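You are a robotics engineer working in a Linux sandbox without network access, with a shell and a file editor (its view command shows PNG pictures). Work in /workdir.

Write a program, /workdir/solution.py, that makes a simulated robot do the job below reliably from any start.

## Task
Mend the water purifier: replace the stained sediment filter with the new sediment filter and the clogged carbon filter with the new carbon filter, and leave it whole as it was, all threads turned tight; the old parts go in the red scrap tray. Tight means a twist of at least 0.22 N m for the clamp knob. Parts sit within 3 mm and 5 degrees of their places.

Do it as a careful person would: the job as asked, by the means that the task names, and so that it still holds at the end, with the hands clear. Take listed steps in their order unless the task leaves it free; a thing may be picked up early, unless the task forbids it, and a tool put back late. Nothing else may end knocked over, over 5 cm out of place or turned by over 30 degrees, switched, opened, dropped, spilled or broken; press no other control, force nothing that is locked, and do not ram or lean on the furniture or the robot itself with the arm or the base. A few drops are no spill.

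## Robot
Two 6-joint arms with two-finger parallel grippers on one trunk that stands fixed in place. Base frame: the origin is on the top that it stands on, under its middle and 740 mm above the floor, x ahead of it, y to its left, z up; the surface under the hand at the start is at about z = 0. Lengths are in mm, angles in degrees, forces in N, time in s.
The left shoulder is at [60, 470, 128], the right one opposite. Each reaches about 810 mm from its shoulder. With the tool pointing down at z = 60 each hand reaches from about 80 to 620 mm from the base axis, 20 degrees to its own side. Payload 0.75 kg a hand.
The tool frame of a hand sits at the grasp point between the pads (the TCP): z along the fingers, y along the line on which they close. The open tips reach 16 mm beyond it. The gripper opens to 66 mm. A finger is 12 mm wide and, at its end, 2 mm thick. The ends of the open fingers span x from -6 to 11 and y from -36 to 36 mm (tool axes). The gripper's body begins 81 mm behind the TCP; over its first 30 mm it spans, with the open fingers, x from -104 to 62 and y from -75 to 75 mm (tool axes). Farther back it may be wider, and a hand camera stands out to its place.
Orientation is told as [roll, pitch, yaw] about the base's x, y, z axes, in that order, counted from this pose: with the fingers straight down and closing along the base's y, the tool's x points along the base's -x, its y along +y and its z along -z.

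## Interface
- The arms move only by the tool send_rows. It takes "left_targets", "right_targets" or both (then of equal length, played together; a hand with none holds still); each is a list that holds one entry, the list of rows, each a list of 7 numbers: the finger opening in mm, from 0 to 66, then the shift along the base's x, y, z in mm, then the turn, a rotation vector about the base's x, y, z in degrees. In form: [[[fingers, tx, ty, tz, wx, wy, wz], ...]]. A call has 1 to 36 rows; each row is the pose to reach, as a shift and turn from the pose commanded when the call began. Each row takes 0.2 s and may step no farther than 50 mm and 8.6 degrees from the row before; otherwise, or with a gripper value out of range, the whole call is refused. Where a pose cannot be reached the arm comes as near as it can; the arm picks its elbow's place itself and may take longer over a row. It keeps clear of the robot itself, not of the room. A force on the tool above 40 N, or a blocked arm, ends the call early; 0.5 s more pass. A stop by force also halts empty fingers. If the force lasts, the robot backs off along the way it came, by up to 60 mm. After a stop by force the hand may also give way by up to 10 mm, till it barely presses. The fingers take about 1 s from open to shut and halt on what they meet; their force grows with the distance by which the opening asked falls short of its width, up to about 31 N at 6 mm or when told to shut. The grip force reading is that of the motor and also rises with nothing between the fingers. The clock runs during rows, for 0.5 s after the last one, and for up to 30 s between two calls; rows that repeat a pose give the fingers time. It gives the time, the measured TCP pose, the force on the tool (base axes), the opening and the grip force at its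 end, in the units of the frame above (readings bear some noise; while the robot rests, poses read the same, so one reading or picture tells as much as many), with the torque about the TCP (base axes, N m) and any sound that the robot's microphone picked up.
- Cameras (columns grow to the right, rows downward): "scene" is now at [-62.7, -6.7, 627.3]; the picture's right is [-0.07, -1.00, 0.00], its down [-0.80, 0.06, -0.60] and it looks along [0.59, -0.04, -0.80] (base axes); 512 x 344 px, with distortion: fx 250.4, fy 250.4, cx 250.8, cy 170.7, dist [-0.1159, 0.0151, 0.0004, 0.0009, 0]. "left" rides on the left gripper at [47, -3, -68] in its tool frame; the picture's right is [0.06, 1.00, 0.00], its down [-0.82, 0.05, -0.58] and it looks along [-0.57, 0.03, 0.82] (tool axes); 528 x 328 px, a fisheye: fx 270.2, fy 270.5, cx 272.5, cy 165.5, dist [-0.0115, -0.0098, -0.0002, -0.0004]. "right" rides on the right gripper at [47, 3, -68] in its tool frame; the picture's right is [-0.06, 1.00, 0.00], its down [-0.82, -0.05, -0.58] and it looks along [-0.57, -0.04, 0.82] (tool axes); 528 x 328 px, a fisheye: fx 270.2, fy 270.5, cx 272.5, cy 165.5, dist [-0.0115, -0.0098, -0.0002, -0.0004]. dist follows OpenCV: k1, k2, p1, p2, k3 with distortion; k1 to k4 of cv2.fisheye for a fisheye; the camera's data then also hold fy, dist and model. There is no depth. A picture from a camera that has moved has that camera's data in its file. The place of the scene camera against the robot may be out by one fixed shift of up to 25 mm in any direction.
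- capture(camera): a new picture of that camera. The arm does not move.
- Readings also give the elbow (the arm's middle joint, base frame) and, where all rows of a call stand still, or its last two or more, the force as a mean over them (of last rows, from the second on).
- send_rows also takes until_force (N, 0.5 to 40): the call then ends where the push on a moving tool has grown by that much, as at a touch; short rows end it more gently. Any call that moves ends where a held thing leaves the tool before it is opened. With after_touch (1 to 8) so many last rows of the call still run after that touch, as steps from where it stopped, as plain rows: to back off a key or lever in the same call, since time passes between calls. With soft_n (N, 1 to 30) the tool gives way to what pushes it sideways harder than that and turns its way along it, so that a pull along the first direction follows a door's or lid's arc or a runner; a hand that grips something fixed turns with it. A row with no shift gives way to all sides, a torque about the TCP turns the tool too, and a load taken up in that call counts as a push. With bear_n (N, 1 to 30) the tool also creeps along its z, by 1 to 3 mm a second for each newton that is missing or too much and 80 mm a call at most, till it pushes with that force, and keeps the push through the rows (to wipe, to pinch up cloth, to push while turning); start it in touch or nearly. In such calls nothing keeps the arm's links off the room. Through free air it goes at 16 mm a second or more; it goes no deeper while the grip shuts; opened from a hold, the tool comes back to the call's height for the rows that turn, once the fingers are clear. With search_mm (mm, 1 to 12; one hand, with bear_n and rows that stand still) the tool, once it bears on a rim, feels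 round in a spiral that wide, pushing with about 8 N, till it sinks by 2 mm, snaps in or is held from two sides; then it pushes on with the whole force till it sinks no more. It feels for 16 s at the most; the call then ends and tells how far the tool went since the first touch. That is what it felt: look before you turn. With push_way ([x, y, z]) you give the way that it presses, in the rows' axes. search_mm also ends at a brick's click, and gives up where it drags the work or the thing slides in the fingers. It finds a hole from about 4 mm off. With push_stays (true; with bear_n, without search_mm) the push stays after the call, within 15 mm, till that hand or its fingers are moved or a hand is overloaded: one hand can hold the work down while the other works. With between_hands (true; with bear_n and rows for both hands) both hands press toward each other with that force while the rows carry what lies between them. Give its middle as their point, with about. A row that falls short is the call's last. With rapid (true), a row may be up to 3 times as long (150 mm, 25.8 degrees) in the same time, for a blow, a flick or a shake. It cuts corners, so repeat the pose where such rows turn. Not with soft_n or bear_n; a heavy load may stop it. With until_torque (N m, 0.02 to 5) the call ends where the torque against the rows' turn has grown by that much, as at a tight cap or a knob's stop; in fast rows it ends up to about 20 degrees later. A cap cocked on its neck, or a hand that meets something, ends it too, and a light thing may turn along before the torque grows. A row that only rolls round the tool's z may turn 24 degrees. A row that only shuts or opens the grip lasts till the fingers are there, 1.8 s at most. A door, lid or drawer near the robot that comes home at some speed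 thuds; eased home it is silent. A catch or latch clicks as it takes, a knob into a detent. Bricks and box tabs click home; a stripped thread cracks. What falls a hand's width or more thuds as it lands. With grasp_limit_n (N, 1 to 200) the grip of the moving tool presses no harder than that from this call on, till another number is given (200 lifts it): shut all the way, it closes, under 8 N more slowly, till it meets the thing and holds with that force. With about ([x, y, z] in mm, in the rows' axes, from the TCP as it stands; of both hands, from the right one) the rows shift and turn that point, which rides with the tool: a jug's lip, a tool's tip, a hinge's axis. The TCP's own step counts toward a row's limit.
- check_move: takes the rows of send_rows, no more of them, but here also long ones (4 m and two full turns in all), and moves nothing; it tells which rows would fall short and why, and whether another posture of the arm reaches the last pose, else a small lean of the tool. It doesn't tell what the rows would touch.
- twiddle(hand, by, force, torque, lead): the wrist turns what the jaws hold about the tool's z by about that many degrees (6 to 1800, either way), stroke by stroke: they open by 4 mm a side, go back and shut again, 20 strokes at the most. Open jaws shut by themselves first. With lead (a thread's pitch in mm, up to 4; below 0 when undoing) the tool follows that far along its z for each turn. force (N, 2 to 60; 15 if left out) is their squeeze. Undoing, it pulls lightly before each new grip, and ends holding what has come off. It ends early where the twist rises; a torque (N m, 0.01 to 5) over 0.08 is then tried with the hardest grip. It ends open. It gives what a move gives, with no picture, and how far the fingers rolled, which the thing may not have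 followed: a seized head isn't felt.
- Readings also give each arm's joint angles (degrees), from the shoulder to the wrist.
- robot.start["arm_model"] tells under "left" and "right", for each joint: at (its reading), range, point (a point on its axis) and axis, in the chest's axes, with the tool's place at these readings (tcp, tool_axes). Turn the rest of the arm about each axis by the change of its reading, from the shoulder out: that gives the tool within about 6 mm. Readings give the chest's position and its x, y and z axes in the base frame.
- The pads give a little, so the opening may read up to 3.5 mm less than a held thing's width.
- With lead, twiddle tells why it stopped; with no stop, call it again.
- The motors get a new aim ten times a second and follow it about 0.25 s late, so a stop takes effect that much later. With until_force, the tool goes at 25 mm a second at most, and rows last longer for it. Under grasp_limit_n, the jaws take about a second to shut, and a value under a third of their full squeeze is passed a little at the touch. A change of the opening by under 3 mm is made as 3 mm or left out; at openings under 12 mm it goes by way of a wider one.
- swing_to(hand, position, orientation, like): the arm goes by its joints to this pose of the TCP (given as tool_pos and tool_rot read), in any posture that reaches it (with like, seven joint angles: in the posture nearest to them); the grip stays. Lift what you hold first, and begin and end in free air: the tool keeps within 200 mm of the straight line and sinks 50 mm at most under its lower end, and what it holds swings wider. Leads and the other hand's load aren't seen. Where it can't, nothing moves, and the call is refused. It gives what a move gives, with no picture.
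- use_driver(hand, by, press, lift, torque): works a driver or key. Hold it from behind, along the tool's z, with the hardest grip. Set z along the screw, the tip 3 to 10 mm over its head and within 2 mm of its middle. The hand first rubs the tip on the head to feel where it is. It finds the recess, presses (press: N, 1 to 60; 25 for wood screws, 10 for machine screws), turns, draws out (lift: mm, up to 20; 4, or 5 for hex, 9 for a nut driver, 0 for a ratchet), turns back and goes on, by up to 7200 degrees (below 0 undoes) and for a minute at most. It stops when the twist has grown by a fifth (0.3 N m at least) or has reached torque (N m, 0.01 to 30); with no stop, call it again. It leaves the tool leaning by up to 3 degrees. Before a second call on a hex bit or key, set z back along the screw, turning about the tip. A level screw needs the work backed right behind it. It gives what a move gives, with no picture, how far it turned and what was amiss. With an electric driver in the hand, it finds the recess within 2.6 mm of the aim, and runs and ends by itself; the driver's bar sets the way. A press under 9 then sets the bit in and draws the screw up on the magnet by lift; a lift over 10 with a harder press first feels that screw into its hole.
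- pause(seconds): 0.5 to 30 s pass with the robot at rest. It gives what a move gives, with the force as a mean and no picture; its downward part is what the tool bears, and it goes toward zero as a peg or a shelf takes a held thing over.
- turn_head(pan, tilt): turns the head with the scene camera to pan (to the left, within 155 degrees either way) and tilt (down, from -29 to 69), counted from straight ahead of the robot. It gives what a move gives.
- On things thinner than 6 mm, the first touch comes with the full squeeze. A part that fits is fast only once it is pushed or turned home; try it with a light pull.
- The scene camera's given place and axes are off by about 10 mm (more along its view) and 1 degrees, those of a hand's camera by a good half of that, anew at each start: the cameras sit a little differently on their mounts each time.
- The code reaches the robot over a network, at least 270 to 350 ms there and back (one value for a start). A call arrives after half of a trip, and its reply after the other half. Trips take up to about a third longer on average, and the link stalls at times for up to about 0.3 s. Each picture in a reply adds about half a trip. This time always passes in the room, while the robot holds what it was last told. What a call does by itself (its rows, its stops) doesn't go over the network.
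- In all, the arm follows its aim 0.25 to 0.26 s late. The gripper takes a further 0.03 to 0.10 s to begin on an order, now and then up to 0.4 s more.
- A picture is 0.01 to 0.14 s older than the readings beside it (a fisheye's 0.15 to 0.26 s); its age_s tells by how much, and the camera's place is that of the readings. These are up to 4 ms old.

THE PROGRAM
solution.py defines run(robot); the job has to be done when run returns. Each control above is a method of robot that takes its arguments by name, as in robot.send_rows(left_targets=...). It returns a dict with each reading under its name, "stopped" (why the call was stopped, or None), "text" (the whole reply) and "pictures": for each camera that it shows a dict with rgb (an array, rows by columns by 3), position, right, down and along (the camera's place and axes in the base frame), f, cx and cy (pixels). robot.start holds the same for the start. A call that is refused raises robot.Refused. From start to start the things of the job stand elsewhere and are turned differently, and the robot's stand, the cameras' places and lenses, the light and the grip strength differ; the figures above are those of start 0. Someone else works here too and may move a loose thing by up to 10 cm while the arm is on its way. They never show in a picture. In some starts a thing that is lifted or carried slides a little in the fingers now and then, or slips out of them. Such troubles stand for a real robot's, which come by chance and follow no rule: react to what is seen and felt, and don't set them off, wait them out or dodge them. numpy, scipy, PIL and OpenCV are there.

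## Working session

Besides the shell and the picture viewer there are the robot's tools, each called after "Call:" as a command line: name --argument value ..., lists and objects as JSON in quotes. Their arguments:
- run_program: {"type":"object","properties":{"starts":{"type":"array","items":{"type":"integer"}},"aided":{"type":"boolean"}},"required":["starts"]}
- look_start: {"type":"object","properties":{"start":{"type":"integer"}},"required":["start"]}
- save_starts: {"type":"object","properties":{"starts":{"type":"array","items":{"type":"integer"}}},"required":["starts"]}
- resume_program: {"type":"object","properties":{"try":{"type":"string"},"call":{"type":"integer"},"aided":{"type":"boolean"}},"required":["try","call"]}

Start 0 reads:
time_s: 0.0
left_tool_pos: [300.1, 469.3, 323.8]
left_tool_rot: [0.1, 1.0, 0.1]
left_contact_force: [-0.1, -0.9, -0.1]
left_torque: [-0.04, -0.01, -0.02]
left_gripper_width: 66.0
left_grasp_force: 0.0
left_joint angles: [0.2, -19.1, 0.0, 91.1, -0.1, 109.0, 0.3]
left_elbow: [17.8, 470.0, 430.9]
right_tool_pos: [330.5, -328.0, 300.5]
right_tool_rot: [-0.5, 0.9, -0.1]
right_contact_force: [-0.5, 0.7, 0.5]
right_torque: [0.02, -0.04, -0.01]
right_gripper_width: 66.0
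right_grasp_force: 0.0
right_joint angles: [27.7, -8.1, 0.0, 85.2, 0.0, 103.9, 27.8]
right_elbow: [74.9, -461.9, 433.1]
chest position: [0.2, -0.1, 128.2]
chest axes: [[1.0, -0.0002, 0.0], [0.0002, 1.0, 0.0], [0.0, 0.0, 1.0]]
head pan, tilt: [-3.9, 53.5]
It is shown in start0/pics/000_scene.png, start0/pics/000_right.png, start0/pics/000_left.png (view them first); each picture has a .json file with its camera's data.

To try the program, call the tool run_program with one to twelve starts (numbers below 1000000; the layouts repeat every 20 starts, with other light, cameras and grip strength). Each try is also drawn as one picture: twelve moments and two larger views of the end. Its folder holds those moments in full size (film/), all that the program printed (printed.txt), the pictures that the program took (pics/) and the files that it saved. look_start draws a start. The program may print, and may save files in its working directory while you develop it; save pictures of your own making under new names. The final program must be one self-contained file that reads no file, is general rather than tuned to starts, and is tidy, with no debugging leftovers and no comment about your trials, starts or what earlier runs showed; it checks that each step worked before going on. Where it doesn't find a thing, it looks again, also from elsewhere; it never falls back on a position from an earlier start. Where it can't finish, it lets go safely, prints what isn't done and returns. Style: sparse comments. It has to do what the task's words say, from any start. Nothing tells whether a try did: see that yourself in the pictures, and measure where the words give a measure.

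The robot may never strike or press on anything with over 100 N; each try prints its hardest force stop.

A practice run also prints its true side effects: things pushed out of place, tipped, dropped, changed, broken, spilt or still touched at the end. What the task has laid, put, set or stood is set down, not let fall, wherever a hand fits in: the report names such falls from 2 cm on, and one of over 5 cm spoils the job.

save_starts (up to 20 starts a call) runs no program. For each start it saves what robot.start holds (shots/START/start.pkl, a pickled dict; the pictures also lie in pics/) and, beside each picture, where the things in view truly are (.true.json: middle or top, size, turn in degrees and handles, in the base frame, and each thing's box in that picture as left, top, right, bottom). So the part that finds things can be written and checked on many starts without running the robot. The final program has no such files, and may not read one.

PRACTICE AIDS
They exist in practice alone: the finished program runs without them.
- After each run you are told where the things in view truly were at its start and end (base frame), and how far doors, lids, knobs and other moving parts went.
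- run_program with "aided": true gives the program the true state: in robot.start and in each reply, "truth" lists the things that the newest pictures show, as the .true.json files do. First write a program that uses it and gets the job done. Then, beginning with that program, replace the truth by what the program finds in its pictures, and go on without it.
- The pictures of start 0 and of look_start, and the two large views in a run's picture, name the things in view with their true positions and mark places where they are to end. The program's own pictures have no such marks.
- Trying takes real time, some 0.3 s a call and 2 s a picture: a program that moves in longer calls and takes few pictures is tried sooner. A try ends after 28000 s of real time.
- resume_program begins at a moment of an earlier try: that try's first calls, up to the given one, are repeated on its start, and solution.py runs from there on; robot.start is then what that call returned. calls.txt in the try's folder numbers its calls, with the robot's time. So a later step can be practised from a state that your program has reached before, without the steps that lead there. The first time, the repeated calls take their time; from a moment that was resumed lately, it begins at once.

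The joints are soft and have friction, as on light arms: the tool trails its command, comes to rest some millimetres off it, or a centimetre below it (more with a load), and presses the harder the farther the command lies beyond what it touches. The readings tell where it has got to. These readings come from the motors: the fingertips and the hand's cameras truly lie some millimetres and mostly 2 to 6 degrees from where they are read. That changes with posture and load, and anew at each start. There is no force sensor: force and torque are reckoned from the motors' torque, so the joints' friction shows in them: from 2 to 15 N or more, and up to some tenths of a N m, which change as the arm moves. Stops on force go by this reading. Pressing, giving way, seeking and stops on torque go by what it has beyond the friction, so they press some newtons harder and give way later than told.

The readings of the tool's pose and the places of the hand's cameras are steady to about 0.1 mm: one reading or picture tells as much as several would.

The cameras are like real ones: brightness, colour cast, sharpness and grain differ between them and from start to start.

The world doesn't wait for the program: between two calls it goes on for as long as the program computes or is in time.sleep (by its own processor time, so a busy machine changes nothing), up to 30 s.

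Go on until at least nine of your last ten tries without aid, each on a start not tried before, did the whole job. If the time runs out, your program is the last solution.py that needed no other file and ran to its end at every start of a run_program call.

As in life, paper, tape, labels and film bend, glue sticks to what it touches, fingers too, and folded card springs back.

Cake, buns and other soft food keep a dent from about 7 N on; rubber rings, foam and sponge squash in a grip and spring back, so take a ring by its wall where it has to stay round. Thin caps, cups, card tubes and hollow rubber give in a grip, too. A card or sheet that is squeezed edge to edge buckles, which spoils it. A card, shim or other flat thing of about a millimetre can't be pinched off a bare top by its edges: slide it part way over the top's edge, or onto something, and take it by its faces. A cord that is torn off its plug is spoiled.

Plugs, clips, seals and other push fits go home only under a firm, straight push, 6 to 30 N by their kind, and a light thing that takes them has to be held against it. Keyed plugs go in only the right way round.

```bash
cd /workdir; ls -laR . | head -50; cat start0/pics/*.json; nproc; free -g; python3 -c "import cv2, scipy, numpy; print(cv2.__version__, scipy.__version__, numpy.__version__)"; pip list 2>/dev/null
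```

```text
.:
total 16
drwxr-xr-x  4 agent agent 4096 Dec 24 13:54 .
drwxr-xr-x 22 root  root  4096 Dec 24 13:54 ..
drwxr-xr-x  2 agent agent 4096 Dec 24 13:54 pics
drwxr-xr-x  3 agent agent 4096 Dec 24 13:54 start0

./pics:
total 8
drwxr-xr-x 2 agent agent 4096 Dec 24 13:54 .
drwxr-xr-x 4 agent agent 4096 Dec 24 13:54 ..

./start0:
total 12
drwxr-xr-x 3 agent agent 4096 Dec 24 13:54 .
drwxr-xr-x 4 agent agent 4096 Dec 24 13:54 ..
drwxr-xr-x 2 agent agent 4096 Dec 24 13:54 pics

./start0/pics:
total 792
drwxr-xr-x 2 agent agent   4096 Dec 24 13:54 .
drwxr-xr-x 3 agent agent   4096 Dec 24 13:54 ..
-rw-r--r-- 1 agent agent    272 Jan  1  1970 000_left.json
-rw-r--r-- 1 agent agent 249370 Jan  1  1970 000_left.png
-rw-r--r-- 1 agent agent    276 Jan  1  1970 000_right.json
-rw-r--r-- 1 agent agent 241646 Jan  1  1970 000_right.png
-rw-r--r-- 1 agent agent    273 Jan  1  1970 000_scene.json
-rw-r--r-- 1 agent agent 297138 Jan  1  1970 000_scene.png
{"position": [255.0, 465.9, 393.3], "right": [-0.0609, 0.9982, 0.0029], "down": [0.8263, 0.0488, 0.5611], "along": [0.56, 0.0365, -0.8277], "f": 270.2, "cx": 272.5, "cy": 165.5, "fy": 270.5, "dist": [-0.0115, -0.0098, -0.0002, -0.0004], "model": "fisheye", "age_s": 0.227}{"position": [284.4, -324.0, 369.0], "right": [0.0625, 0.998, -0.0104], "down": [0.8252, -0.0459, 0.5631], "along": [0.5614, -0.0438, -0.8264], "f": 270.2, "cx": 272.5, "cy": 165.5, "fy": 270.5, "dist": [-0.0115, -0.0098, -0.0002, -0.0004], "model": "fisheye", "age_s": 0.221}{"position": [-62.7, -6.7, 627.3], "right": [-0.0686, -0.9976, 0.0], "down": [-0.8015, 0.0551, -0.5955], "along": [0.5941, -0.0409, -0.8034], "f": 250.4, "cx": 250.8, "cy": 170.7, "fy": 250.4, "dist": [-0.1159, 0.0151, 0.0004, 0.0009, 0], "model": "radial", "age_s": 0.026}2
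               total        used        free      shared  buff/cache   available
Mem:               3           0           3           0           0           3
Swap:              0           0           0
4.12.0 1.16.1 2.3.5
```

View /workdir/start0/pics/000_scene.png

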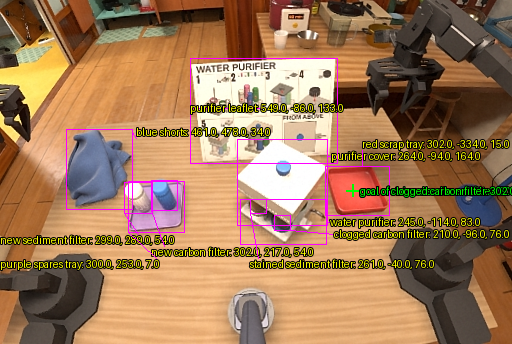

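View /workdir/start0/pics/000_right.png

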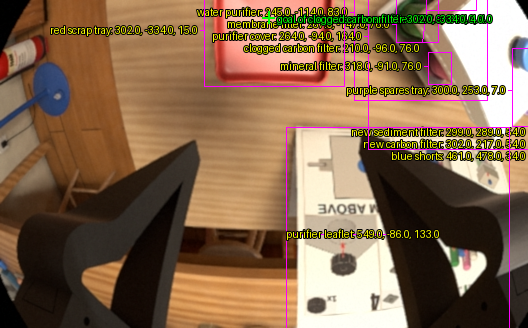

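View /workdir/start0/pics/000_left.png

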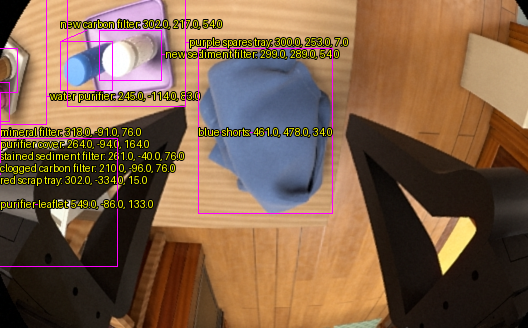

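Call:
save_starts --starts '[0,1,2,3,4,5,6,7,8,9,10,11,12,13,14,15,16,17,18,19]'

```text
shots/0: start.pkl, pics/000_scene.true.json, pics/000_right.true.json, pics/000_left.true.json
shots/1: start.pkl, pics/000_scene.true.json, pics/000_right.true.json, pics/000_left.true.json
shots/2: start.pkl, pics/000_scene.true.json, pics/000_right.true.json, pics/000_left.true.json
shots/3: start.pkl, pics/000_scene.true.json, pics/000_right.true.json, pics/000_left.true.json
shots/4: start.pkl, pics/000_scene.true.json, pics/000_right.true.json, pics/000_left.true.json
shots/5: start.pkl, pics/000_scene.true.json, pics/000_right.true.json, pics/000_left.true.json
shots/6: start.pkl, pics/000_scene.true.json, pics/000_right.true.json, pics/000_left.true.json
shots/7: start.pkl, pics/000_scene.true.json, pics/000_right.true.json, pics/000_left.true.json
shots/8: start.pkl, pics/000_scene.true.json, pics/000_right.true.json, pics/000_left.true.json
shots/9: start.pkl, pics/000_scene.true.json, pics/000_right.true.json, pics/000_left.true.json
shots/10: start.pkl, pics/000_scene.true.json, pics/000_right.true.json, pics/000_left.true.json
shots/11: start.pkl, pics/000_scene.true.json, pics/000_right.true.json, pics/000_left.true.json
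shots/12: start.pkl, pics/000_scene.true.json, pics/000_right.true.json, pics/000_left.true.json
shots/13: start.pkl, pics/000_scene.true.json, pics/000_right.true.json, pics/000_left.true.json
shots/14: start.pkl, pics/000_scene.true.json, pics/000_right.true.json, pics/000_left.true.json
shots/15: start.pkl, pics/000_scene.true.json, pics/000_right.true.json, pics/000_left.true.json
shots/16: start.pkl, pics/000_scene.true.json, pics/000_right.true.json, pics/000_left.true.json
shots/17: start.pkl, pics/000_scene.true.json, pics/000_right.true.json, pics/000_left.true.json
shots/18: start.pkl, pics/000_scene.true.json, pics/000_right.true.json, pics/000_left.true.json
shots/19: start.pkl, pics/000_scene.true.json, pics/000_right.true.json, pics/000_left.true.json
```

Call:
look_start --start 1

```text
time_s: 0.0
left_tool_pos: [265.9, 115.0, 298.4]
left_tool_rot: [1.1, 0.6, -0.2]
left_contact_force: [0.5, 0.2, 0.3]
left_torque: [-0.04, 0.01, 0.0]
left_gripper_width: 66.0
left_grasp_force: 0.0
left_joint angles: [59.9, 13.9, 0.0, 58.0, 0.0, 109.4, 59.6]
left_elbow: [125.0, 357.9, 405.0]
right_tool_pos: [256.6, -132.8, 298.9]
right_tool_rot: [-1.0, 0.7, 0.3]
right_contact_force: [0.0, -1.0, -0.6]
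right_torque: [0.0, -0.05, 0.03]
right_gripper_width: 66.0
right_grasp_force: 0.1
right_joint angles: [59.7, 9.2, 0.0, 64.6, 0.1, 107.5, 59.4]
right_elbow: [114.0, -377.6, 415.0]
chest position: [0.1, 0.2, 128.0]
chest axes: [[1.0, -0.0002, 0.0], [0.0002, 1.0, 0.0], [0.0, 0.0, 1.0]]
head pan, tilt: [1.4, 50.8]
pictures: runs/002_start1/pics/000_scene.png, runs/002_start1/pics/000_right.png, runs/002_start1/pics/000_left.png
```

```bash
cd /workdir; ls shots/0 shots/0/pics; cat shots/0/pics/000_scene.true.json; echo; cat shots/0/pics/000_right.true.json; echo; python3 -c "
import pickle
s=pickle.load(open('shots/0/start.pkl','rb'))
for k,v in s.items():
    if k=='pictures':
        for c,p in v.items(): print(c,{a:(b if a!='rgb' else b.shape) for a,b in p.items()})
    else: print(k,repr(v))
"
```

```text
shots/0:
pics
start.pkl

shots/0/pics:
000_left.json
000_left.png
000_left.true.json
000_right.json
000_right.png
000_right.true.json
000_scene.json
000_scene.png
000_scene.true.json
{"time_s": 0.0, "things": [{"name": "water purifier", "centre": [245.0, -114.0, 83.0], "size": [207.0, 152.0, 166.0], "yaw": -132.0, "tilt": 0, "foot_top_z": [0.0, 166.0], "box": [240, 199, 326, 244]}, {"name": "new sediment filter", "centre": [299.0, 289.0, 54.0], "size": [44.0, 44.0, 100.0], "yaw": -87.0, "tilt": 0, "foot_top_z": [4.0, 104.0], "box": [124, 182, 152, 213]}, {"name": "new carbon filter", "centre": [302.0, 217.0, 54.0], "size": [44.0, 44.0, 100.0], "yaw": -87.0, "tilt": 0, "foot_top_z": [4.0, 104.0], "box": [151, 180, 177, 210]}, {"name": "membrane filter", "centre": [267.0, -147.0, 76.0], "size": [44.0, 44.0, 100.0], "yaw": -132.0, "tilt": 0, "foot_top_z": [26.0, 126.0]}, {"name": "mineral filter", "centre": [318.0, -91.0, 76.0], "size": [44.0, 44.0, 100.0], "yaw": -132.0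, "tilt": 0, "foot_top_z": [26.0, 126.0]}, {"name": "purifier cover", "centre": [264.0, -94.0, 164.0], "size": [150.0, 150.0, 78.0], "yaw": -132.0, "tilt": 0, "foot_top_z": [125.0, 203.0], "box": [237, 139, 327, 225]}, {"name": "stained sediment filter", "centre": [261.0, -40.0, 76.0], "size": [44.0, 44.0, 100.0], "yaw": -132.0, "tilt": 0, "foot_top_z": [26.0, 126.0], "box": [250, 199, 266, 213]}, {"name": "clogged carbon filter", "centre": [210.0, -96.0, 76.0], "size": [44.0, 44.0, 100.0], "yaw": -132.0, "tilt": 0, "foot_top_z": [26.0, 126.0], "box": [274, 215, 290, 230]}, {"name": "scrap", "top": [302.0, -334.0, 4.0], "size": [142.0, 142.0], "yaw": -90.0}, {"name": "red scrap tray", "centre": [302.0, -334.0, 15.0], "size": [150.0, 150.0, 30.0], "yaw": -90.0, "tilt": 0, "foot_top_z": [0.0, 30.0], "box": [325, 166, 389, 215]}, {"name": "blue shorts", "centre": [461.0, 478.0, 34.0], "corners": [[566.0, 423.0, 1.0], [535.0, 571.0, 34.0], [312.0, 516.0, 2.0], [337.0, 397.0, 3.0]], "top_z": 115.0, "own_corners": [[471.0, 524.0, 1.0], [342.0, 515.0, 1.0], [343.0, 410.0, 6.0], [491.0, 385.0, 2.0]], "lies_open": 0.18, "neck": [385.0, 458.0, 1.0], "box": [66, 129, 132, 209]}, {"name": "purple spares tray", "centre": [300.0, 253.0, 7.0], "size": [150.0, 150.0, 13.0], "yaw": -87.0, "tilt": 0, "foot_top_z": [0.0, 13.0], "box": [128, 181, 184, 232]}, {"name": "purifier leaflet", "centre": [549.0, -86.0, 133.0], "size": [420.0, 193.0, 265.0], "yaw": -90.0, "tilt": 0, "foot_top_z": [0.0, 265.0], "box": [190, 58, 337, 163]}]}
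{"time_s": 0.0, "things": [{"name": "water purifier", "centre": [245.0, -114.0, 83.0], "size": [207.0, 152.0, 166.0], "yaw": -132.0, "tilt": 0, "foot_top_z": [0.0, 166.0], "box": [354, -72, 487, 100]}, {"name": "new sediment filter", "centre": [299.0, 289.0, 54.0], "size": [44.0, 44.0, 100.0], "yaw": -87.0, "tilt": 0, "foot_top_z": [4.0, 104.0], "box": [552, 79, 562, 86]}, {"name": "new carbon filter", "centre": [302.0, 217.0, 54.0], "size": [44.0, 44.0, 100.0], "yaw": -87.0, "tilt": 0, "foot_top_z": [4.0, 104.0], "box": [536, 73, 566, 113]}, {"name": "membrane filter", "centre": [267.0, -147.0, 76.0], "size": [44.0, 44.0, 100.0], "yaw": -132.0, "tilt": 0, "foot_top_z": [26.0, 126.0], "box": [396, -3, 438, 42]}, {"name": "mineral filter", "centre": [318.0, -91.0, 76.0], "size": [44.0, 44.0, 100.0], "yaw": -132.0, "tilt": 0, "foot_top_z": [26.0, 126.0], "box": [428, 52, 451, 84]}, {"name": "purifier cover", "centre": [264.0, -94.0, 164.0], "size": [150.0, 150.0, 78.0], "yaw": -132.0, "tilt": 0, "foot_top_z": [125.0, 203.0], "box": [368, -108, 569, 149]}, {"name": "stained sediment filter", "centre": [261.0, -40.0, 76.0], "size": [44.0, 44.0, 100.0], "yaw": -132.0, "tilt": 0, "foot_top_z": [26.0, 126.0]}, {"name": "clogged carbon filter", "centre": [210.0, -96.0, 76.0], "size": [44.0, 44.0, 100.0], "yaw": -132.0, "tilt": 0, "foot_top_z": [26.0, 126.0], "box": [426, -38, 476, 10]}, {"name": "scrap", "top": [302.0, -334.0, 4.0], "size": [142.0, 142.0], "yaw": -90.0}, {"name": "red scrap tray", "centre": [302.0, -334.0, 15.0], "size": [150.0, 150.0, 30.0], "yaw": -90.0, "tilt": 0, "foot_top_z": [0.0, 30.0], "box": [204, -27, 344, 86]}, {"name": "blue shorts", "centre": [461.0, 478.0, 34.0], "corners": [[566.0, 423.0, 1.0], [535.0, 571.0, 34.0], [312.0, 516.0, 2.0], [337.0, 397.0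, 3.0]], "top_z": 115.0, "own_corners": [[471.0, 524.0, 1.0], [342.0, 515.0, 1.0], [343.0, 410.0, 6.0], [491.0, 385.0, 2.0]], "lies_open": 0.18, "neck": [385.0, 458.0, 1.0], "box": [534, 101, 568, 205]}, {"name": "purple spares tray", "centre": [300.0, 253.0, 7.0], "size": [150.0, 150.0, 13.0], "yaw": -87.0, "tilt": 0, "foot_top_z": [0.0, 13.0], "box": [512, 48, 567, 126]}, {"name": "purifier leaflet", "centre": [549.0, -86.0, 133.0], "size": [420.0, 193.0, 265.0], "yaw": -90.0, "tilt": 0, "foot_top_z": [0.0, 265.0], "box": [286, 127, 509, 342]}]}
stopped None
text 'time_s: 0.0\nleft_tool_pos: [300.1, 469.3, 323.8]\nleft_tool_rot: [0.1, 1.0, 0.1]\nleft_contact_force: [-0.1, -0.9, -0.1]\nleft_torque: [-0.04, -0.01, -0.02]\nleft_gripper_width: 66.0\nleft_grasp_force: 0.0\nleft_joint angles: [0.2, -19.1, 0.0, 91.1, -0.1, 109.0, 0.3]\nleft_elbow: [17.8, 470.0, 430.9]\nright_tool_pos: [330.5, -328.0, 300.5]\nright_tool_rot: [-0.5, 0.9, -0.1]\nright_contact_force: [-0.5, 0.7, 0.5]\nright_torque: [0.02, -0.04, -0.01]\nright_gripper_width: 66.0\nright_grasp_force: 0.0\nright_joint angles: [27.7, -8.1, 0.0, 85.2, 0.0, 103.9, 27.8]\nright_elbow: [74.9, -461.9, 433.1]\nchest position: [0.2, -0.1, 128.2]\nchest axes: [[1.0, -0.0002, 0.0], [0.0002, 1.0, 0.0], [0.0, 0.0, 1.0]]\nhead pan, tilt: [-3.9, 53.5]'
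time_s 0.0
left_tool_pos [300.1, 469.3, 323.8]
left_tool_rot [0.1, 1.0, 0.1]
left_contact_force [-0.1, -0.9, -0.1]
left_torque [-0.04, -0.01, -0.02]
left_gripper_width 66.0
left_grasp_force 0.0
left_joint angles [0.2, -19.1, 0.0, 91.1, -0.1, 109.0, 0.3]
left_elbow [17.8, 470.0, 430.9]
right_tool_pos [330.5, -328.0, 300.5]
right_tool_rot [-0.5, 0.9, -0.1]
right_contact_force [-0.5, 0.7, 0.5]
right_torque [0.02, -0.04, -0.01]
right_gripper_width 66.0
right_grasp_force 0.0
right_joint angles [27.7, -8.1, 0.0, 85.2, 0.0, 103.9, 27.8]
right_elbow [74.9, -461.9, 433.1]
chest position [0.2, -0.1, 128.2]
chest axes [[1.0, -0.0002, 0.0], [0.0002, 1.0, 0.0], [0.0, 0.0, 1.0]]
head pan, tilt [-3.9, 53.5]
scene {'position': array([-62.7,  -6.7, 627.3]), 'right': array([-0.0686, -0.9976,  0.    ]), 'down': array([-0.8015,  0.0551, -0.5955]), 'along': array([ 0.5941, -0.0409, -0.8034]), 'f': 250.4, 'cx': 250.8, 'cy': 170.7, 'fy': 250.4, 'dist': array([-0.1159,  0.0151,  0.0004,  0.0009,  0.    ]), 'model': 'radial', 'age_s': 0.026, 'rgb': (344, 512, 3)}
right {'position': array([ 284.4, -324. ,  369. ]), 'right': array([ 0.0625,  0.998 , -0.0104]), 'down': array([ 0.8252, -0.0459,  0.5631]), 'along': array([ 0.5614, -0.0438, -0.8264]), 'f': 270.2, 'cx': 272.5, 'cy': 165.5, 'fy': 270.5, 'dist': array([-0.0115, -0.0098, -0.0002, -0.0004]), 'model': 'fisheye', 'age_s': 0.221, 'rgb': (328, 528, 3)}
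left {'position': array([255. , 465.9, 393.3]), 'right': array([-0.0609,  0.9982,  0.0029]), 'down': array([0.8263, 0.0488, 0.5611]), 'along': array([ 0.56  ,  0.0365, -0.8277]), 'f': 270.2, 'cx': 272.5, 'cy': 165.5, 'fy': 270.5, 'dist': array([-0.0115, -0.0098, -0.0002, -0.0004]), 'model': 'fisheye', 'age_s': 0.227, 'rgb': (328, 528, 3)}
arm_model {'left': {'at': [0.22, -19.09, 0.0, 91.11, -0.1, 109.01, 0.27], 'range': [[-175.0, 175.0], [-104.0, 70.0], [0.0, 0.0], [2.0, 178.0], [-175.0, 175.0], [-105.0, 126.0], [-175.0, 175.0]], 'point': [[60.0, 470.0, -48.0], [60.0, 470.0, 0.0], [60.0, 470.0, 0.0], [18.2, 470.2, 303.0], [208.4, 469.4, 364.7], [303.5, 469.0, 395.6], [301.6, 469.2, 290.9]], 'axis': [[0.0, 0.0, -1.0], [0.0039, 1.0, 0.0], [0.0, 0.0, 0.0], [0.0039, 1.0, 0.0], [-0.9512, 0.0037, -0.3087], [0.0033, 1.0, 0.0017], [0.018, -0.0018, 0.9998]], 'slides': [False, False, False, False, False, False, False], 'tcp': [300.0, 469.4, 195.9], 'tool_axes': [[-0.9999, -0.0022, 0.0172], [-0.0022, 1.0, 0.0018], [-0.0172, 0.0018, -0.9999]]}, 'right': {'at': [27.74, -8.09, 0.0, 85.23, -0.05, 103.91, 27.8], 'range': [[-175.0, 175.0], [-104.0, 70.0], [0.0, 0.0], [2.0, 178.0], [-175.0, 175.0], [-105.0, 126.0], [-175.0, 175.0]], 'point': [[60.0, -470.0, -48.0], [60.0, -470.0, 0.0], [60.0, -470.0, 0.0], [74.8, -462.2, 305.4], [247.4, -371.4, 349.9], [333.7, -326.1, 372.2], [332.0, -327.0, 267.5]], 'axis': [[0.0, 0.0, 1.0], [-0.4655, 0.885, 0.0], [0.0, 0.0, 0.0], [-0.4655, 0.885, 0.0], [0.8628, 0.4538, 0.2225], [-0.4654, 0.8851, -0.0008], [-0.0159, -0.0092, -0.9998]], 'slides': [False, False, False, False, False, False, False], 'tcp': [330.6, -327.9, 172.5], 'tool_axes': [[-0.9999, 0.0019, 0.0151], [0.0018, 1.0, -0.0092], [-0.0151, -0.0092, -0.9998]]}}
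```

```bash
cd /workdir; mkdir -p v; python3 -c "
import pickle,cv2,numpy as np
for g in range(0,20,4):
    ims=[]
    for i in range(g,g+4):
        s=pickle.load(open(f'shots/{i}/start.pkl','rb'))
        im=cv2.resize(s['pictures']['scene']['rgb'][:,:,::-1],None,fx=1.75,fy=1.75,interpolation=cv2.INTER_CUBIC)
        cv2.putText(im,str(i),(10,30),0,1,(0,255,255),2)
        ims.append(im)
    cv2.imwrite(f'v/sc{g}.png',np.vstack([np.hstack(ims[:2]),np.hstack(ims[2:])]))
"
```

```text
(no output)
```

View /workdir/v/sc0.png

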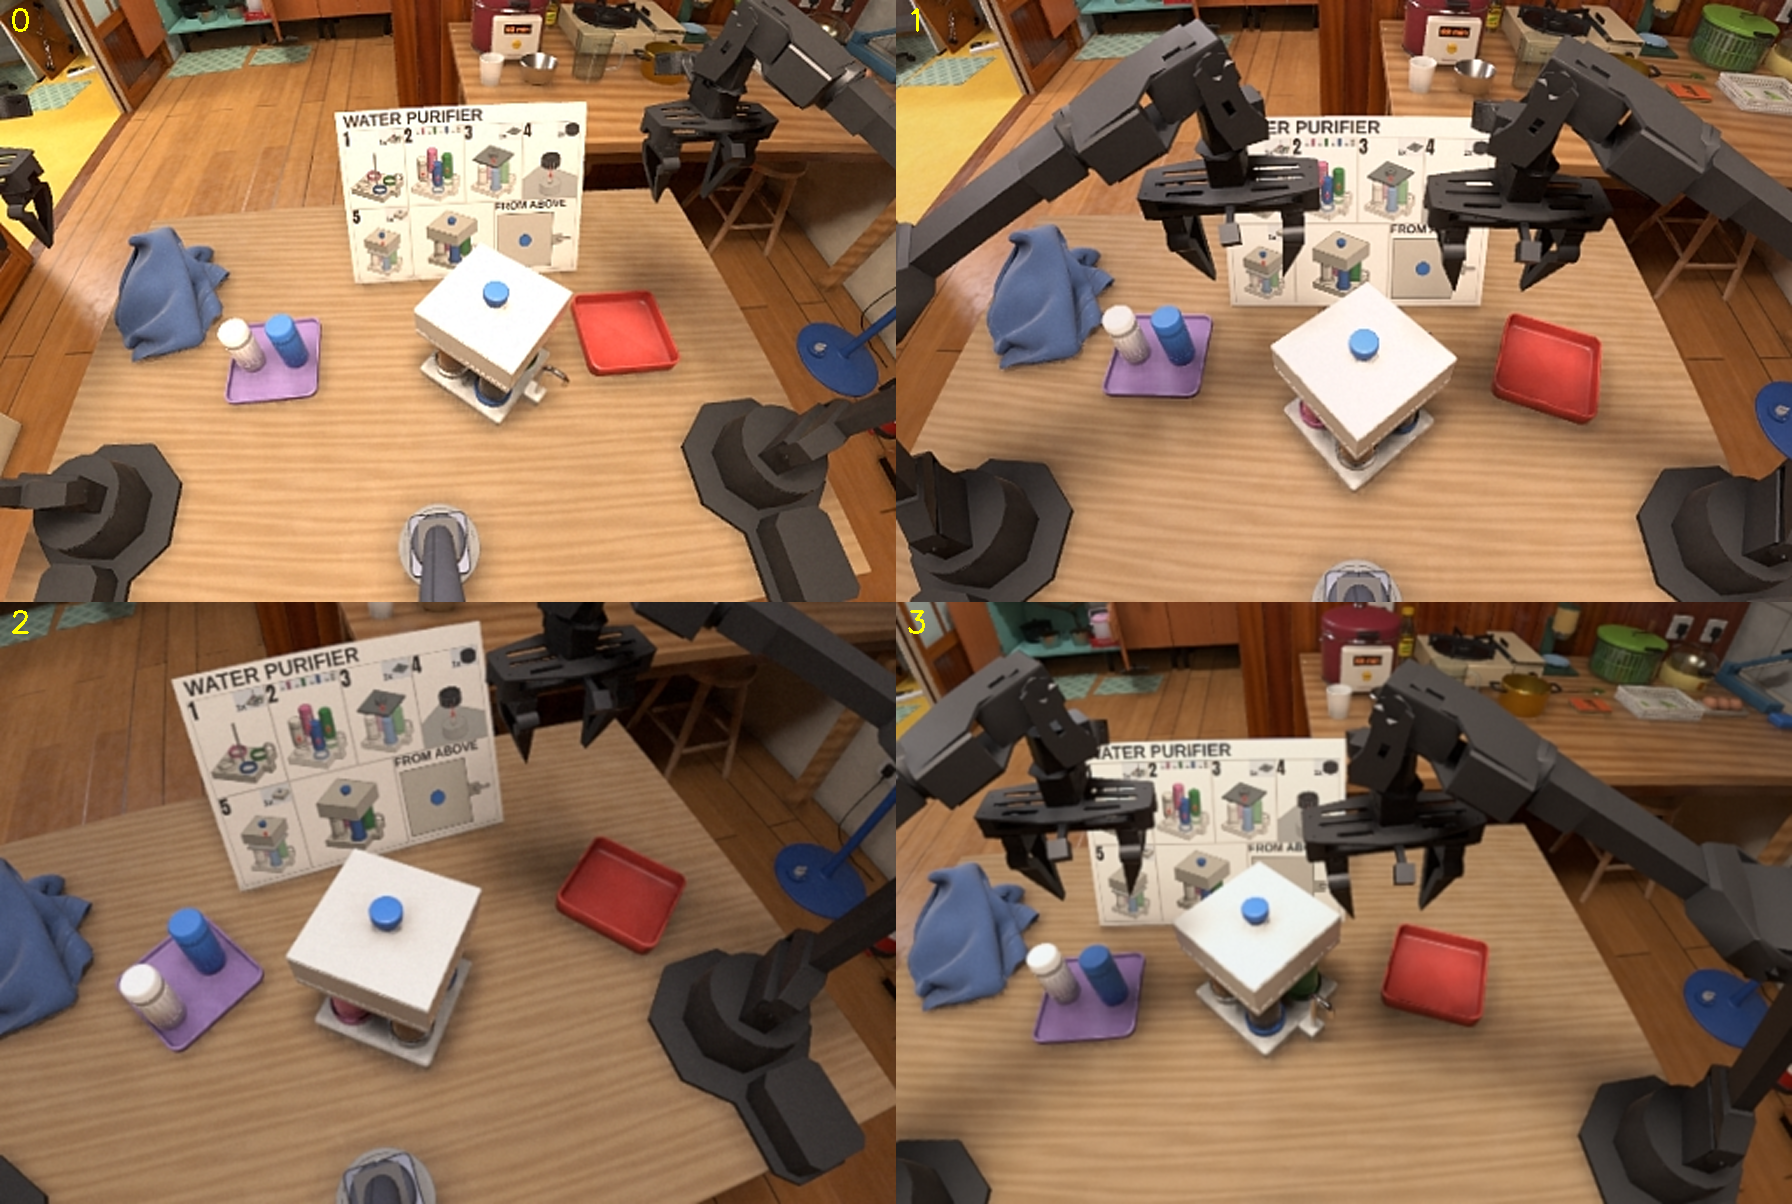

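View /workdir/v/sc4.png

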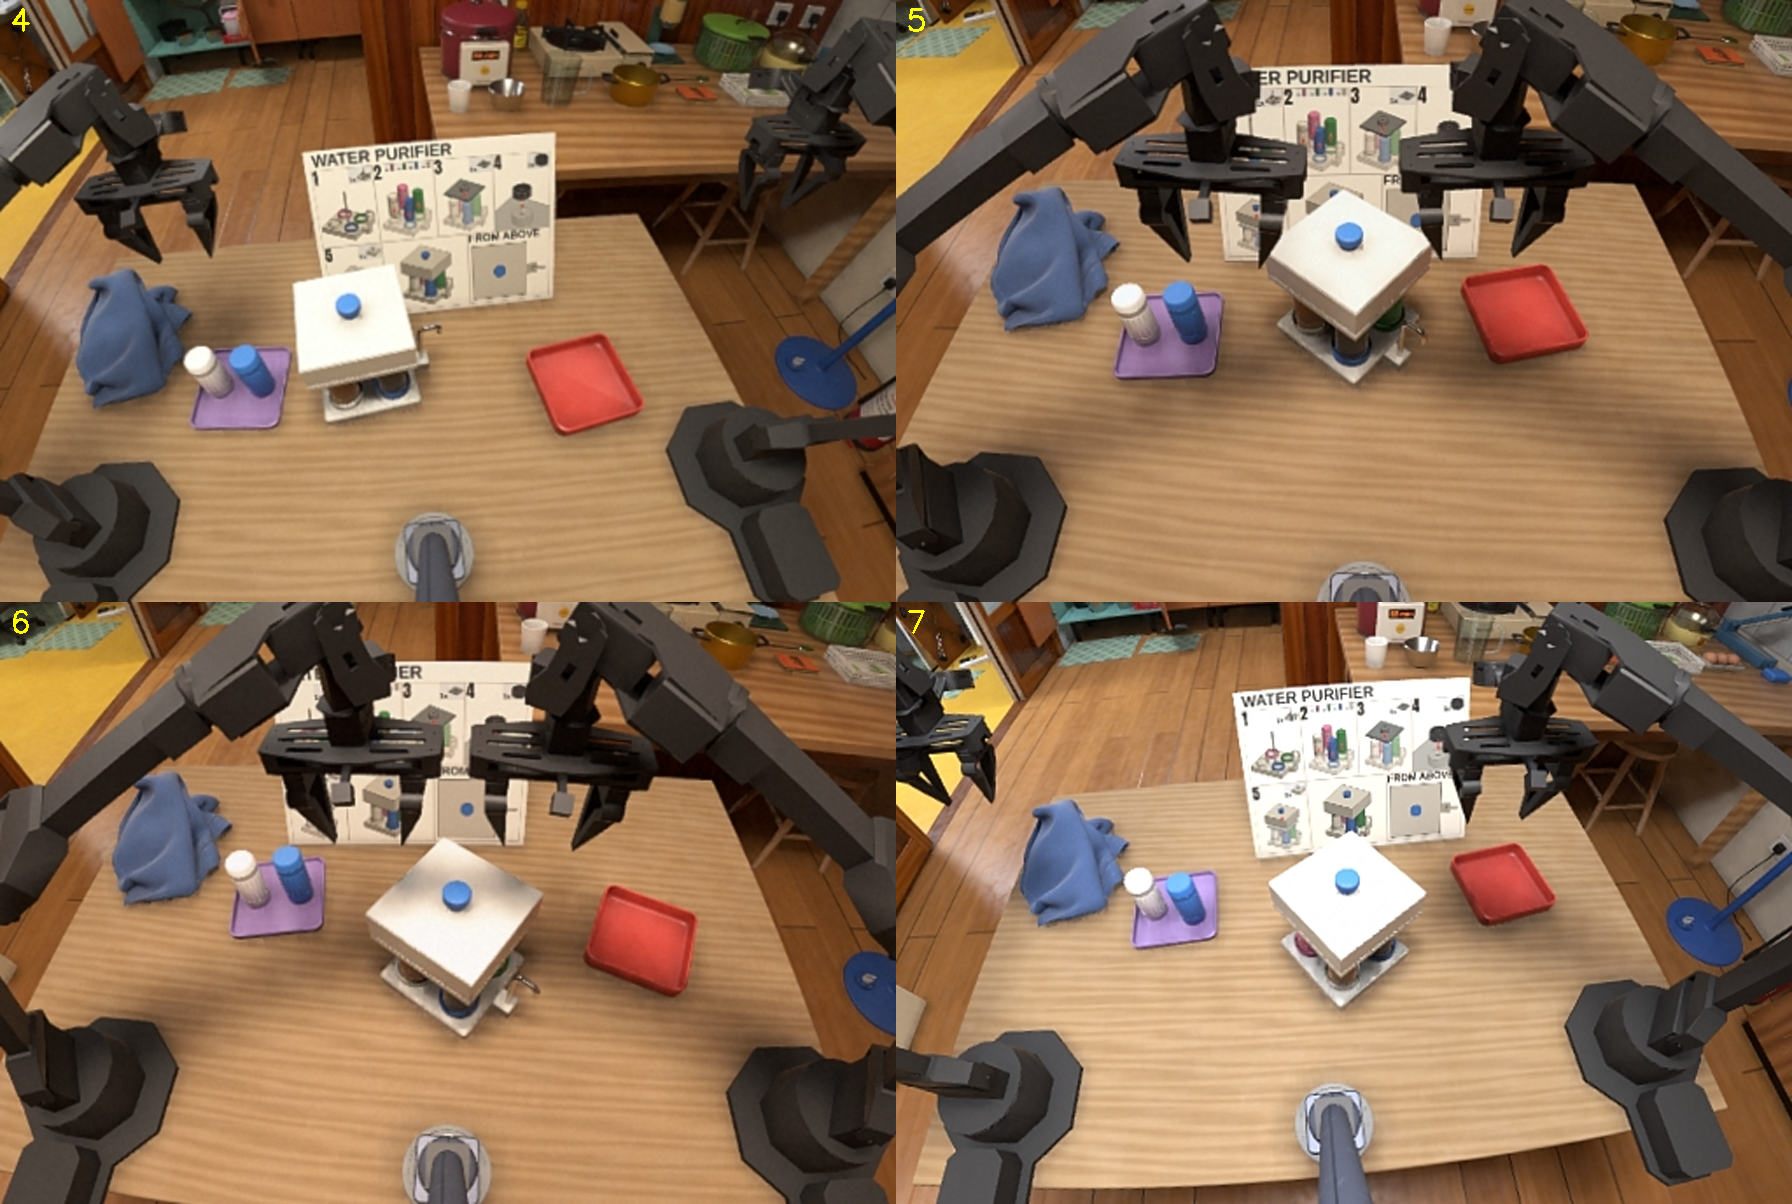

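```bash
cd /workdir; python3 -c "
import pickle,cv2,numpy as np,json
ims=[]
for i in range(8,20):
    s=pickle.load(open(f'shots/{i}/start.pkl','rb'))
    im=s['pictures']['scene']['rgb'][:,:,::-1].copy()
    cv2.putText(im,str(i),(10,30),0,1,(0,255,255),2)
    ims.append(im)
cv2.imwrite('v/sc_rest.png',np.vstack([np.hstack(ims[k:k+3]) for k in range(0,12,3)]))
for i in range(20):
    T={}
    for c in ['scene','left','right']:
        for t in json.load(open(f'shots/{i}/pics/000_{c}.true.json'))['things']: T[t['name']]=t
    def f(n):
        t=T.get(n)
        if not t: return '-'
        return '%d,%d@%d'%(t['centre'][0],t['centre'][1],t.get('yaw',0))
    print(i,*[n[:9]+':'+f(n) for n in ['purifier cover','stained sediment filter','clogged carbon filter','new sediment filter','new carbon filter','purple spares tray','red scrap tray','purifier leaflet']], [n for n in T if 'filter' not in n and 'purif' not in n and 'scrap' not in n and 'spares' not in n and 'shorts' not in n])
"
```

```text
0 purifier :264,-94@-132 stained s:261,-40@-132 clogged c:210,-96@-132 new sedim:299,289@-87 new carbo:302,217@-87 purple sp:300,253@-87 red scrap:302,-334@-90 purifier :549,-86@-90 []
1 purifier :241,-6@-49 stained s:188,-2@-49 clogged c:238,-59@-49 new sedim:346,339@-90 new carbo:346,267@-90 purple sp:346,303@-90 red scrap:324,-295@-111 purifier :545,-5@-89 []
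2 purifier :229,-72@-39 stained s:176,-77@-39 clogged c:235,-125@-39 new sedim:286,212@13 new carbo:350,154@-57 purple sp:330,185@-57 red scrap:284,-423@-52 purifier :562,-103@-88 []
3 purifier :356,23@-137 stained s:358,76@-137 clogged c:302,24@-137 new sedim:381,331@-111 new carbo:374,255@-89 purple sp:373,291@-89 red scrap:364,-238@-112 purifier :600,92@-94 []
4 purifier :285,84@-82 stained s:242,116@-82 clogged c:253,41@-82 new sedim:285,332@-94 new carbo:281,261@-94 purple sp:283,296@-94 red scrap:226,-266@-82 purifier :504,-56@-89 []
5 purifier :383,22@-130 stained s:378,75@-130 clogged c:329,17@-130 new sedim:360,324@-86 new carbo:365,252@-86 purple sp:363,288@-86 red scrap:407,-240@-77 purifier :616,23@-88 []
6 purifier :268,1@-125 stained s:258,53@-125 clogged c:215,-9@-125 new sedim:385,326@-81 new carbo:397,255@-81 purple sp:391,291@-81 red scrap:330,-288@-113 purifier :612,96@-88 []
7 purifier :267,-41@-55 stained s:214,-32@-55 clogged c:258,-94@-55 new sedim:376,289@-86 new carbo:360,218@-52 purple sp:379,253@-86 red scrap:375,-345@-80 purifier :589,-97@-87 []
8 purifier :211,17@-42 stained s:157,14@-42 clogged c:213,-37@-42 new sedim:338,330@-77 new carbo:369,257@-73 purple sp:359,292@-73 red scrap:462,-217@-91 purifier :609,93@-85 []
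9 purifier :303,-10@-120 stained s:289,42@-120 clogged c:251,-24@-120 new sedim:358,323@-88 new carbo:361,251@-88 purple sp:360,287@-88 red scrap:428,-292@-61 purifier :611,97@-91 []
10 purifier :229,-16@-168 stained s:- clogged c:184,13@-168 new sedim:314,288@-88 new carbo:317,216@-88 purple sp:315,252@-88 red scrap:373,-307@-86 purifier :539,31@-96 []
11 purifier :280,-51@-83 stained s:238,-18@-83 clogged c:247,-94@-83 new sedim:334,329@177 new carbo:390,261@-84 purple sp:386,296@-84 red scrap:388,-345@-118 purifier :607,-37@-90 []
12 purifier :214,-25@-75 stained s:168,2@-75 clogged c:187,-72@-75 new sedim:325,322@-88 new carbo:368,251@-74 purple sp:358,285@-74 red scrap:370,-280@-96 purifier :592,-3@-89 []
13 purifier :216,30@-134 stained s:215,83@-134 clogged c:163,28@-134 new sedim:347,273@152 new carbo:386,204@-91 purple sp:386,240@-91 red scrap:340,-267@-81 purifier :615,-100@-94 []
14 purifier :295,16@-70 stained s:246,39@-70 clogged c:272,-33@-70 new sedim:364,335@40 new carbo:383,266@-89 purple sp:382,302@-89 red scrap:324,-313@-116 purifier :603,-51@-88 []
15 purifier :341,25@-116 stained s:324,76@-116 clogged c:291,8@-116 new sedim:395,278@-104 new carbo:378,208@-104 purple sp:386,243@-104 red scrap:382,-377@-83 purifier :597,-116@-85 []
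16 purifier :349,77@-100 stained s:318,121@-100 clogged c:304,47@-100 new sedim:325,331@121 new carbo:328,254@-108 purple sp:340,288@-108 red scrap:317,-307@-104 purifier :569,-23@-88 []
17 purifier :301,-67@-90 stained s:264,-29@-90 clogged c:263,-105@-90 new sedim:331,284@-81 new carbo:342,213@-81 purple sp:337,248@-81 red scrap:348,-320@-97 purifier :554,-107@-90 []
18 purifier :333,17@-78 stained s:287,46@-78 clogged c:304,-28@-78 new sedim:297,296@-18 new carbo:316,218@-97 purple sp:320,254@-97 red scrap:278,-268@-82 purifier :568,14@-93 []
19 purifier :331,-51@-86 stained s:291,-16@-86 clogged c:296,-92@-86 new sedim:309,331@-143 new carbo:340,262@-86 purple sp:338,298@-86 red scrap:340,-333@-55 purifier :561,42@-94 []
```

View /workdir/v/sc_rest.png

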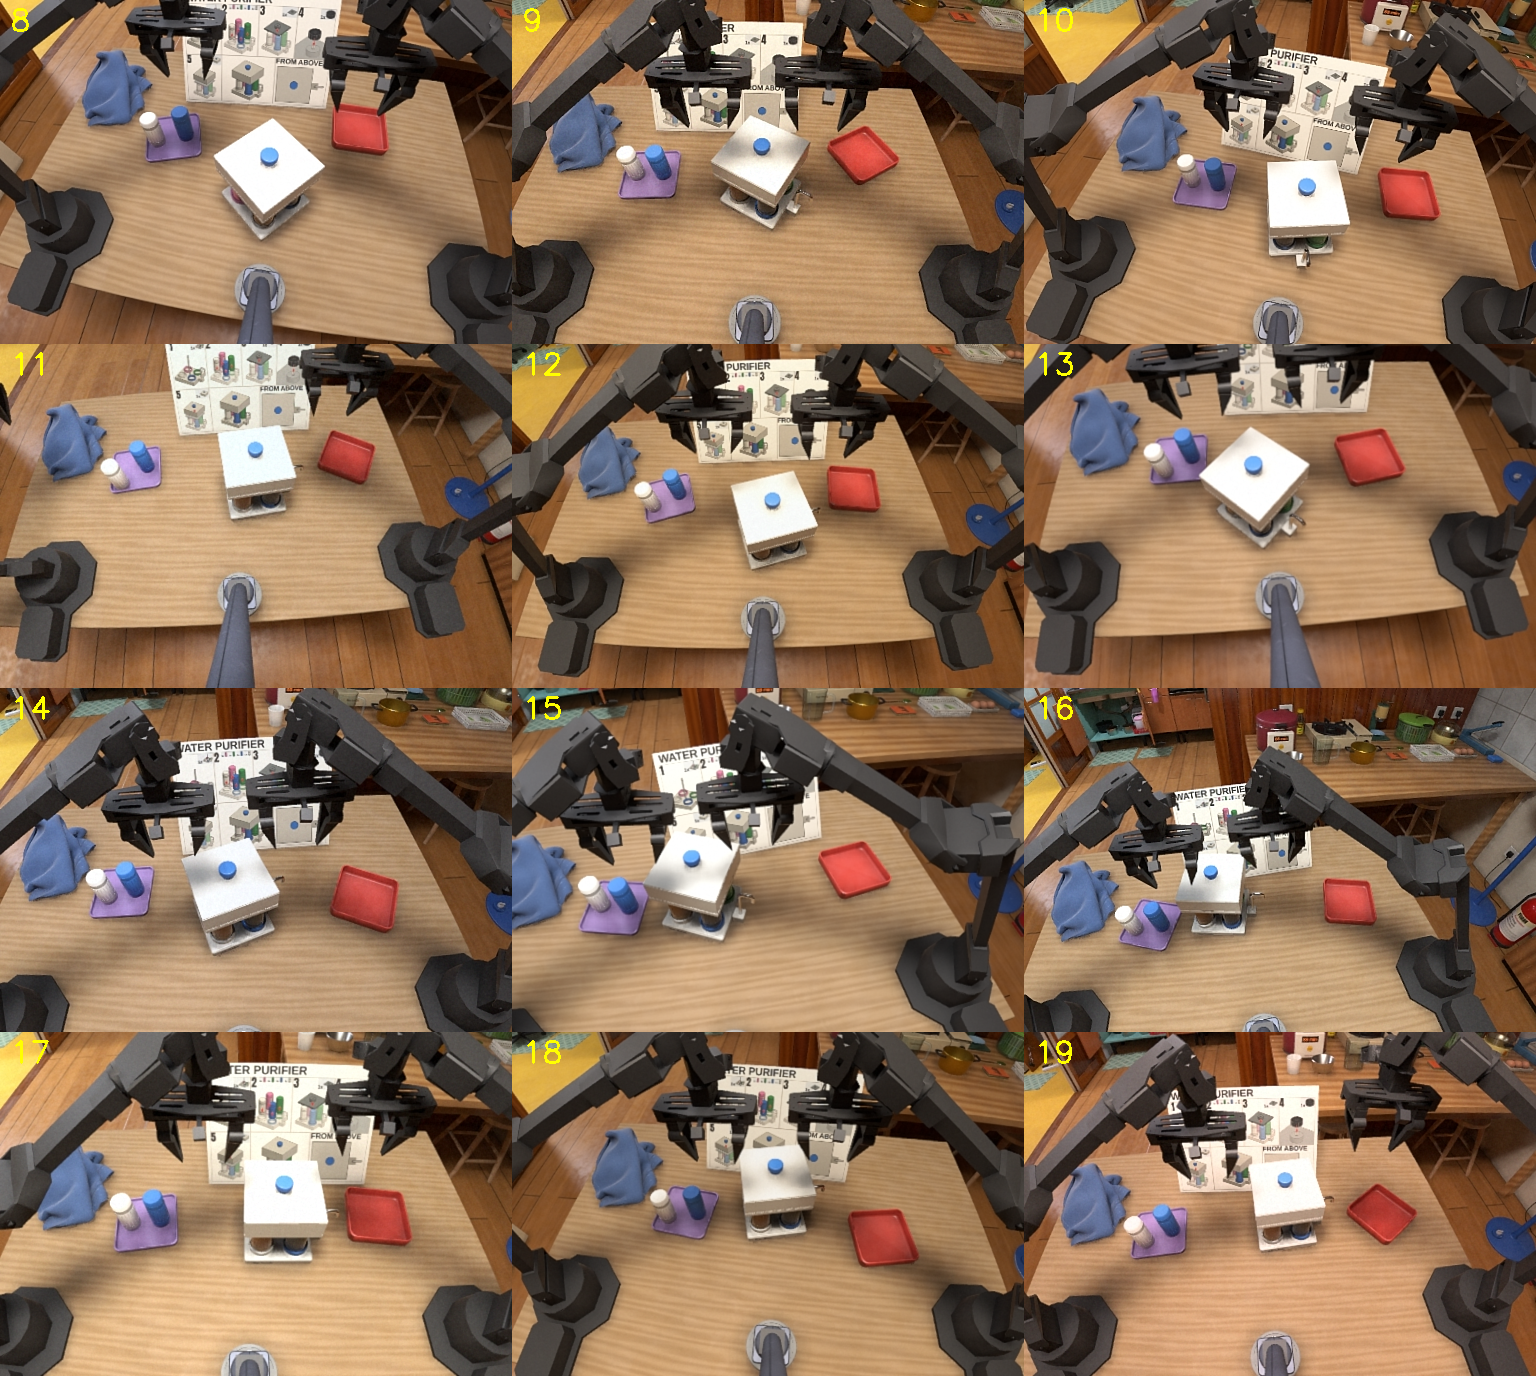

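```bash
cd /workdir; cat > kin.py <<'E'
import numpy as np
from scipy.spatial.transform import Rotation as Rot
DOWN=np.diag([-1.,1,-1])
def rv(v): return Rot.from_rotvec(np.radians(v)).as_matrix()
def rpy(a): return Rot.from_euler('xyz',a,degrees=True).as_matrix()@DOWN
def fk(m,q):
    R=np.eye(3);t=np.zeros(3);pts=[];axs=[]
    for a,p,ax,qq in zip(m['at'],m['point'],m['axis'],q):
        p=np.array(p);ax=np.array(ax)
        pts.append(R@p+t);axs.append(R@ax)
        r=rv(ax*(qq-a)); t=t+R@(p-r@p); R=R@r
    return R@np.array(m['tcp'])+t, R@np.array(m['tool_axes']).T,np.array(pts),np.array(axs)
E
python3 -c "
import pickle,numpy as np
from kin import *
np.set_printoptions(precision=1,suppress=True)
s=pickle.load(open('shots/0/start.pkl','rb'))
for h in ['left','right']:
  m=s['arm_model'][h]
  for q in [[0,0,0,90,0,90,0],[0,0,0,2,0,0,0],[0,0,0,0,0,0,0],[0,0,0,11,0,0,0],[0,60,0,10,0,110,0],[30,0,0,90,0,90,0],[0,0,0,90,0,90,30]]:
    p,R,P,A=fk(m,q); print(h,q,p,R[:,2],R[:,0],P[3],P[5],np.linalg.norm(P[5]-P[1]))
"

```

```text
left [0, 0, 0, 90, 0, 90, 0] [419.6 470.  100.3] [ 0.  0. -1.] [-1. -0. -0.] [119.6 470.  300. ] [419.5 469.9 300. ] 468.2796812734907
left [0, 0, 0, 2, 0, 0, 0] [136.9 470.  799.4] [0. 0. 1.] [ 1. -0. -0.] [119.6 470.  300. ] [130.1 469.9 599.8] 603.8562212637812
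left [0, 0, 0, 0, 0, 0, 0] [119.5 470.  799.7] [-0.  0.  1.] [ 1. -0.  0.] [119.6 470.  300. ] [119.6 469.9 600. ] 602.9129104769787
left [0, 0, 0, 11, 0, 0, 0] [214.8 470.  790.5] [0.2 0.  1. ] [ 1.  -0.  -0.2] [119.6 470.  300. ] [176.8 469.9 594.5] 605.8222078237523
left [0, 60, 0, 10, 0, 110, 0] [631.6 470.    1.3] [ 0.  0. -1.] [-1. -0. -0.] [349.6 470.   98.4] [631.5 469.9 201. ] 605.7881763673657
left [30, 0, 0, 90, 0, 90, 0] [371.5 290.2 100.3] [ 0. -0. -1.] [-0.9  0.5 -0. ] [111.6 440.2 300. ] [371.3 290.2 300. ] 468.27968127349084
left [0, 0, 0, 90, 0, 90, 30] [419.6 470.  100.3] [ 0.  0. -1.] [-0.9 -0.5 -0. ] [119.6 470.  300. ] [419.5 469.9 300. ] 468.2796812734907
right [0, 0, 0, 90, 0, 90, 0] [ 419.7 -470.   100.3] [ 0.  0. -1.] [-1.  0. -0.] [ 119.5 -470.   300. ] [ 419.6 -470.   300. ] 468.30197109008674
right [0, 0, 0, 2, 0, 0, 0] [ 136.9 -470.   799.5] [0. 0. 1.] [ 1.  0. -0.] [ 119.5 -470.   300. ] [ 130.  -470.1  599.8] 603.9195711533653
right [0, 0, 0, 0, 0, 0, 0] [ 119.4 -470.   799.8] [-0.  0.  1.] [1. 0. 0.] [ 119.5 -470.   300. ] [ 119.5 -470.1  600. ] 602.9772451066309
right [0, 0, 0, 11, 0, 0, 0] [ 214.8 -470.   790.6] [0.2 0.  1. ] [ 1.   0.  -0.2] [ 119.5 -470.   300. ] [ 176.8 -470.   594.5] 605.8811136477269
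right [0, 60, 0, 10, 0, 110, 0] [ 631.6 -470.     1.4] [ 0.  0. -1.] [-1.  0. -0.] [ 349.6 -470.    98.5] [ 631.5 -470.   201.1] 605.847576476389
right [30, 0, 0, 90, 0, 90, 0] [ 371.5 -290.1  100.3] [ 0.  0. -1.] [-0.9 -0.5 -0. ] [ 111.6 -440.2  300. ] [ 371.4 -290.2  300. ] 468.30197109008674
right [0, 0, 0, 90, 0, 90, 30] [ 419.6 -470.   100.3] [ 0. -0. -1.] [-0.9  0.5 -0. ] [ 119.5 -470.   300. ] [ 419.6 -470.   300. ] 468.30197109008674
```

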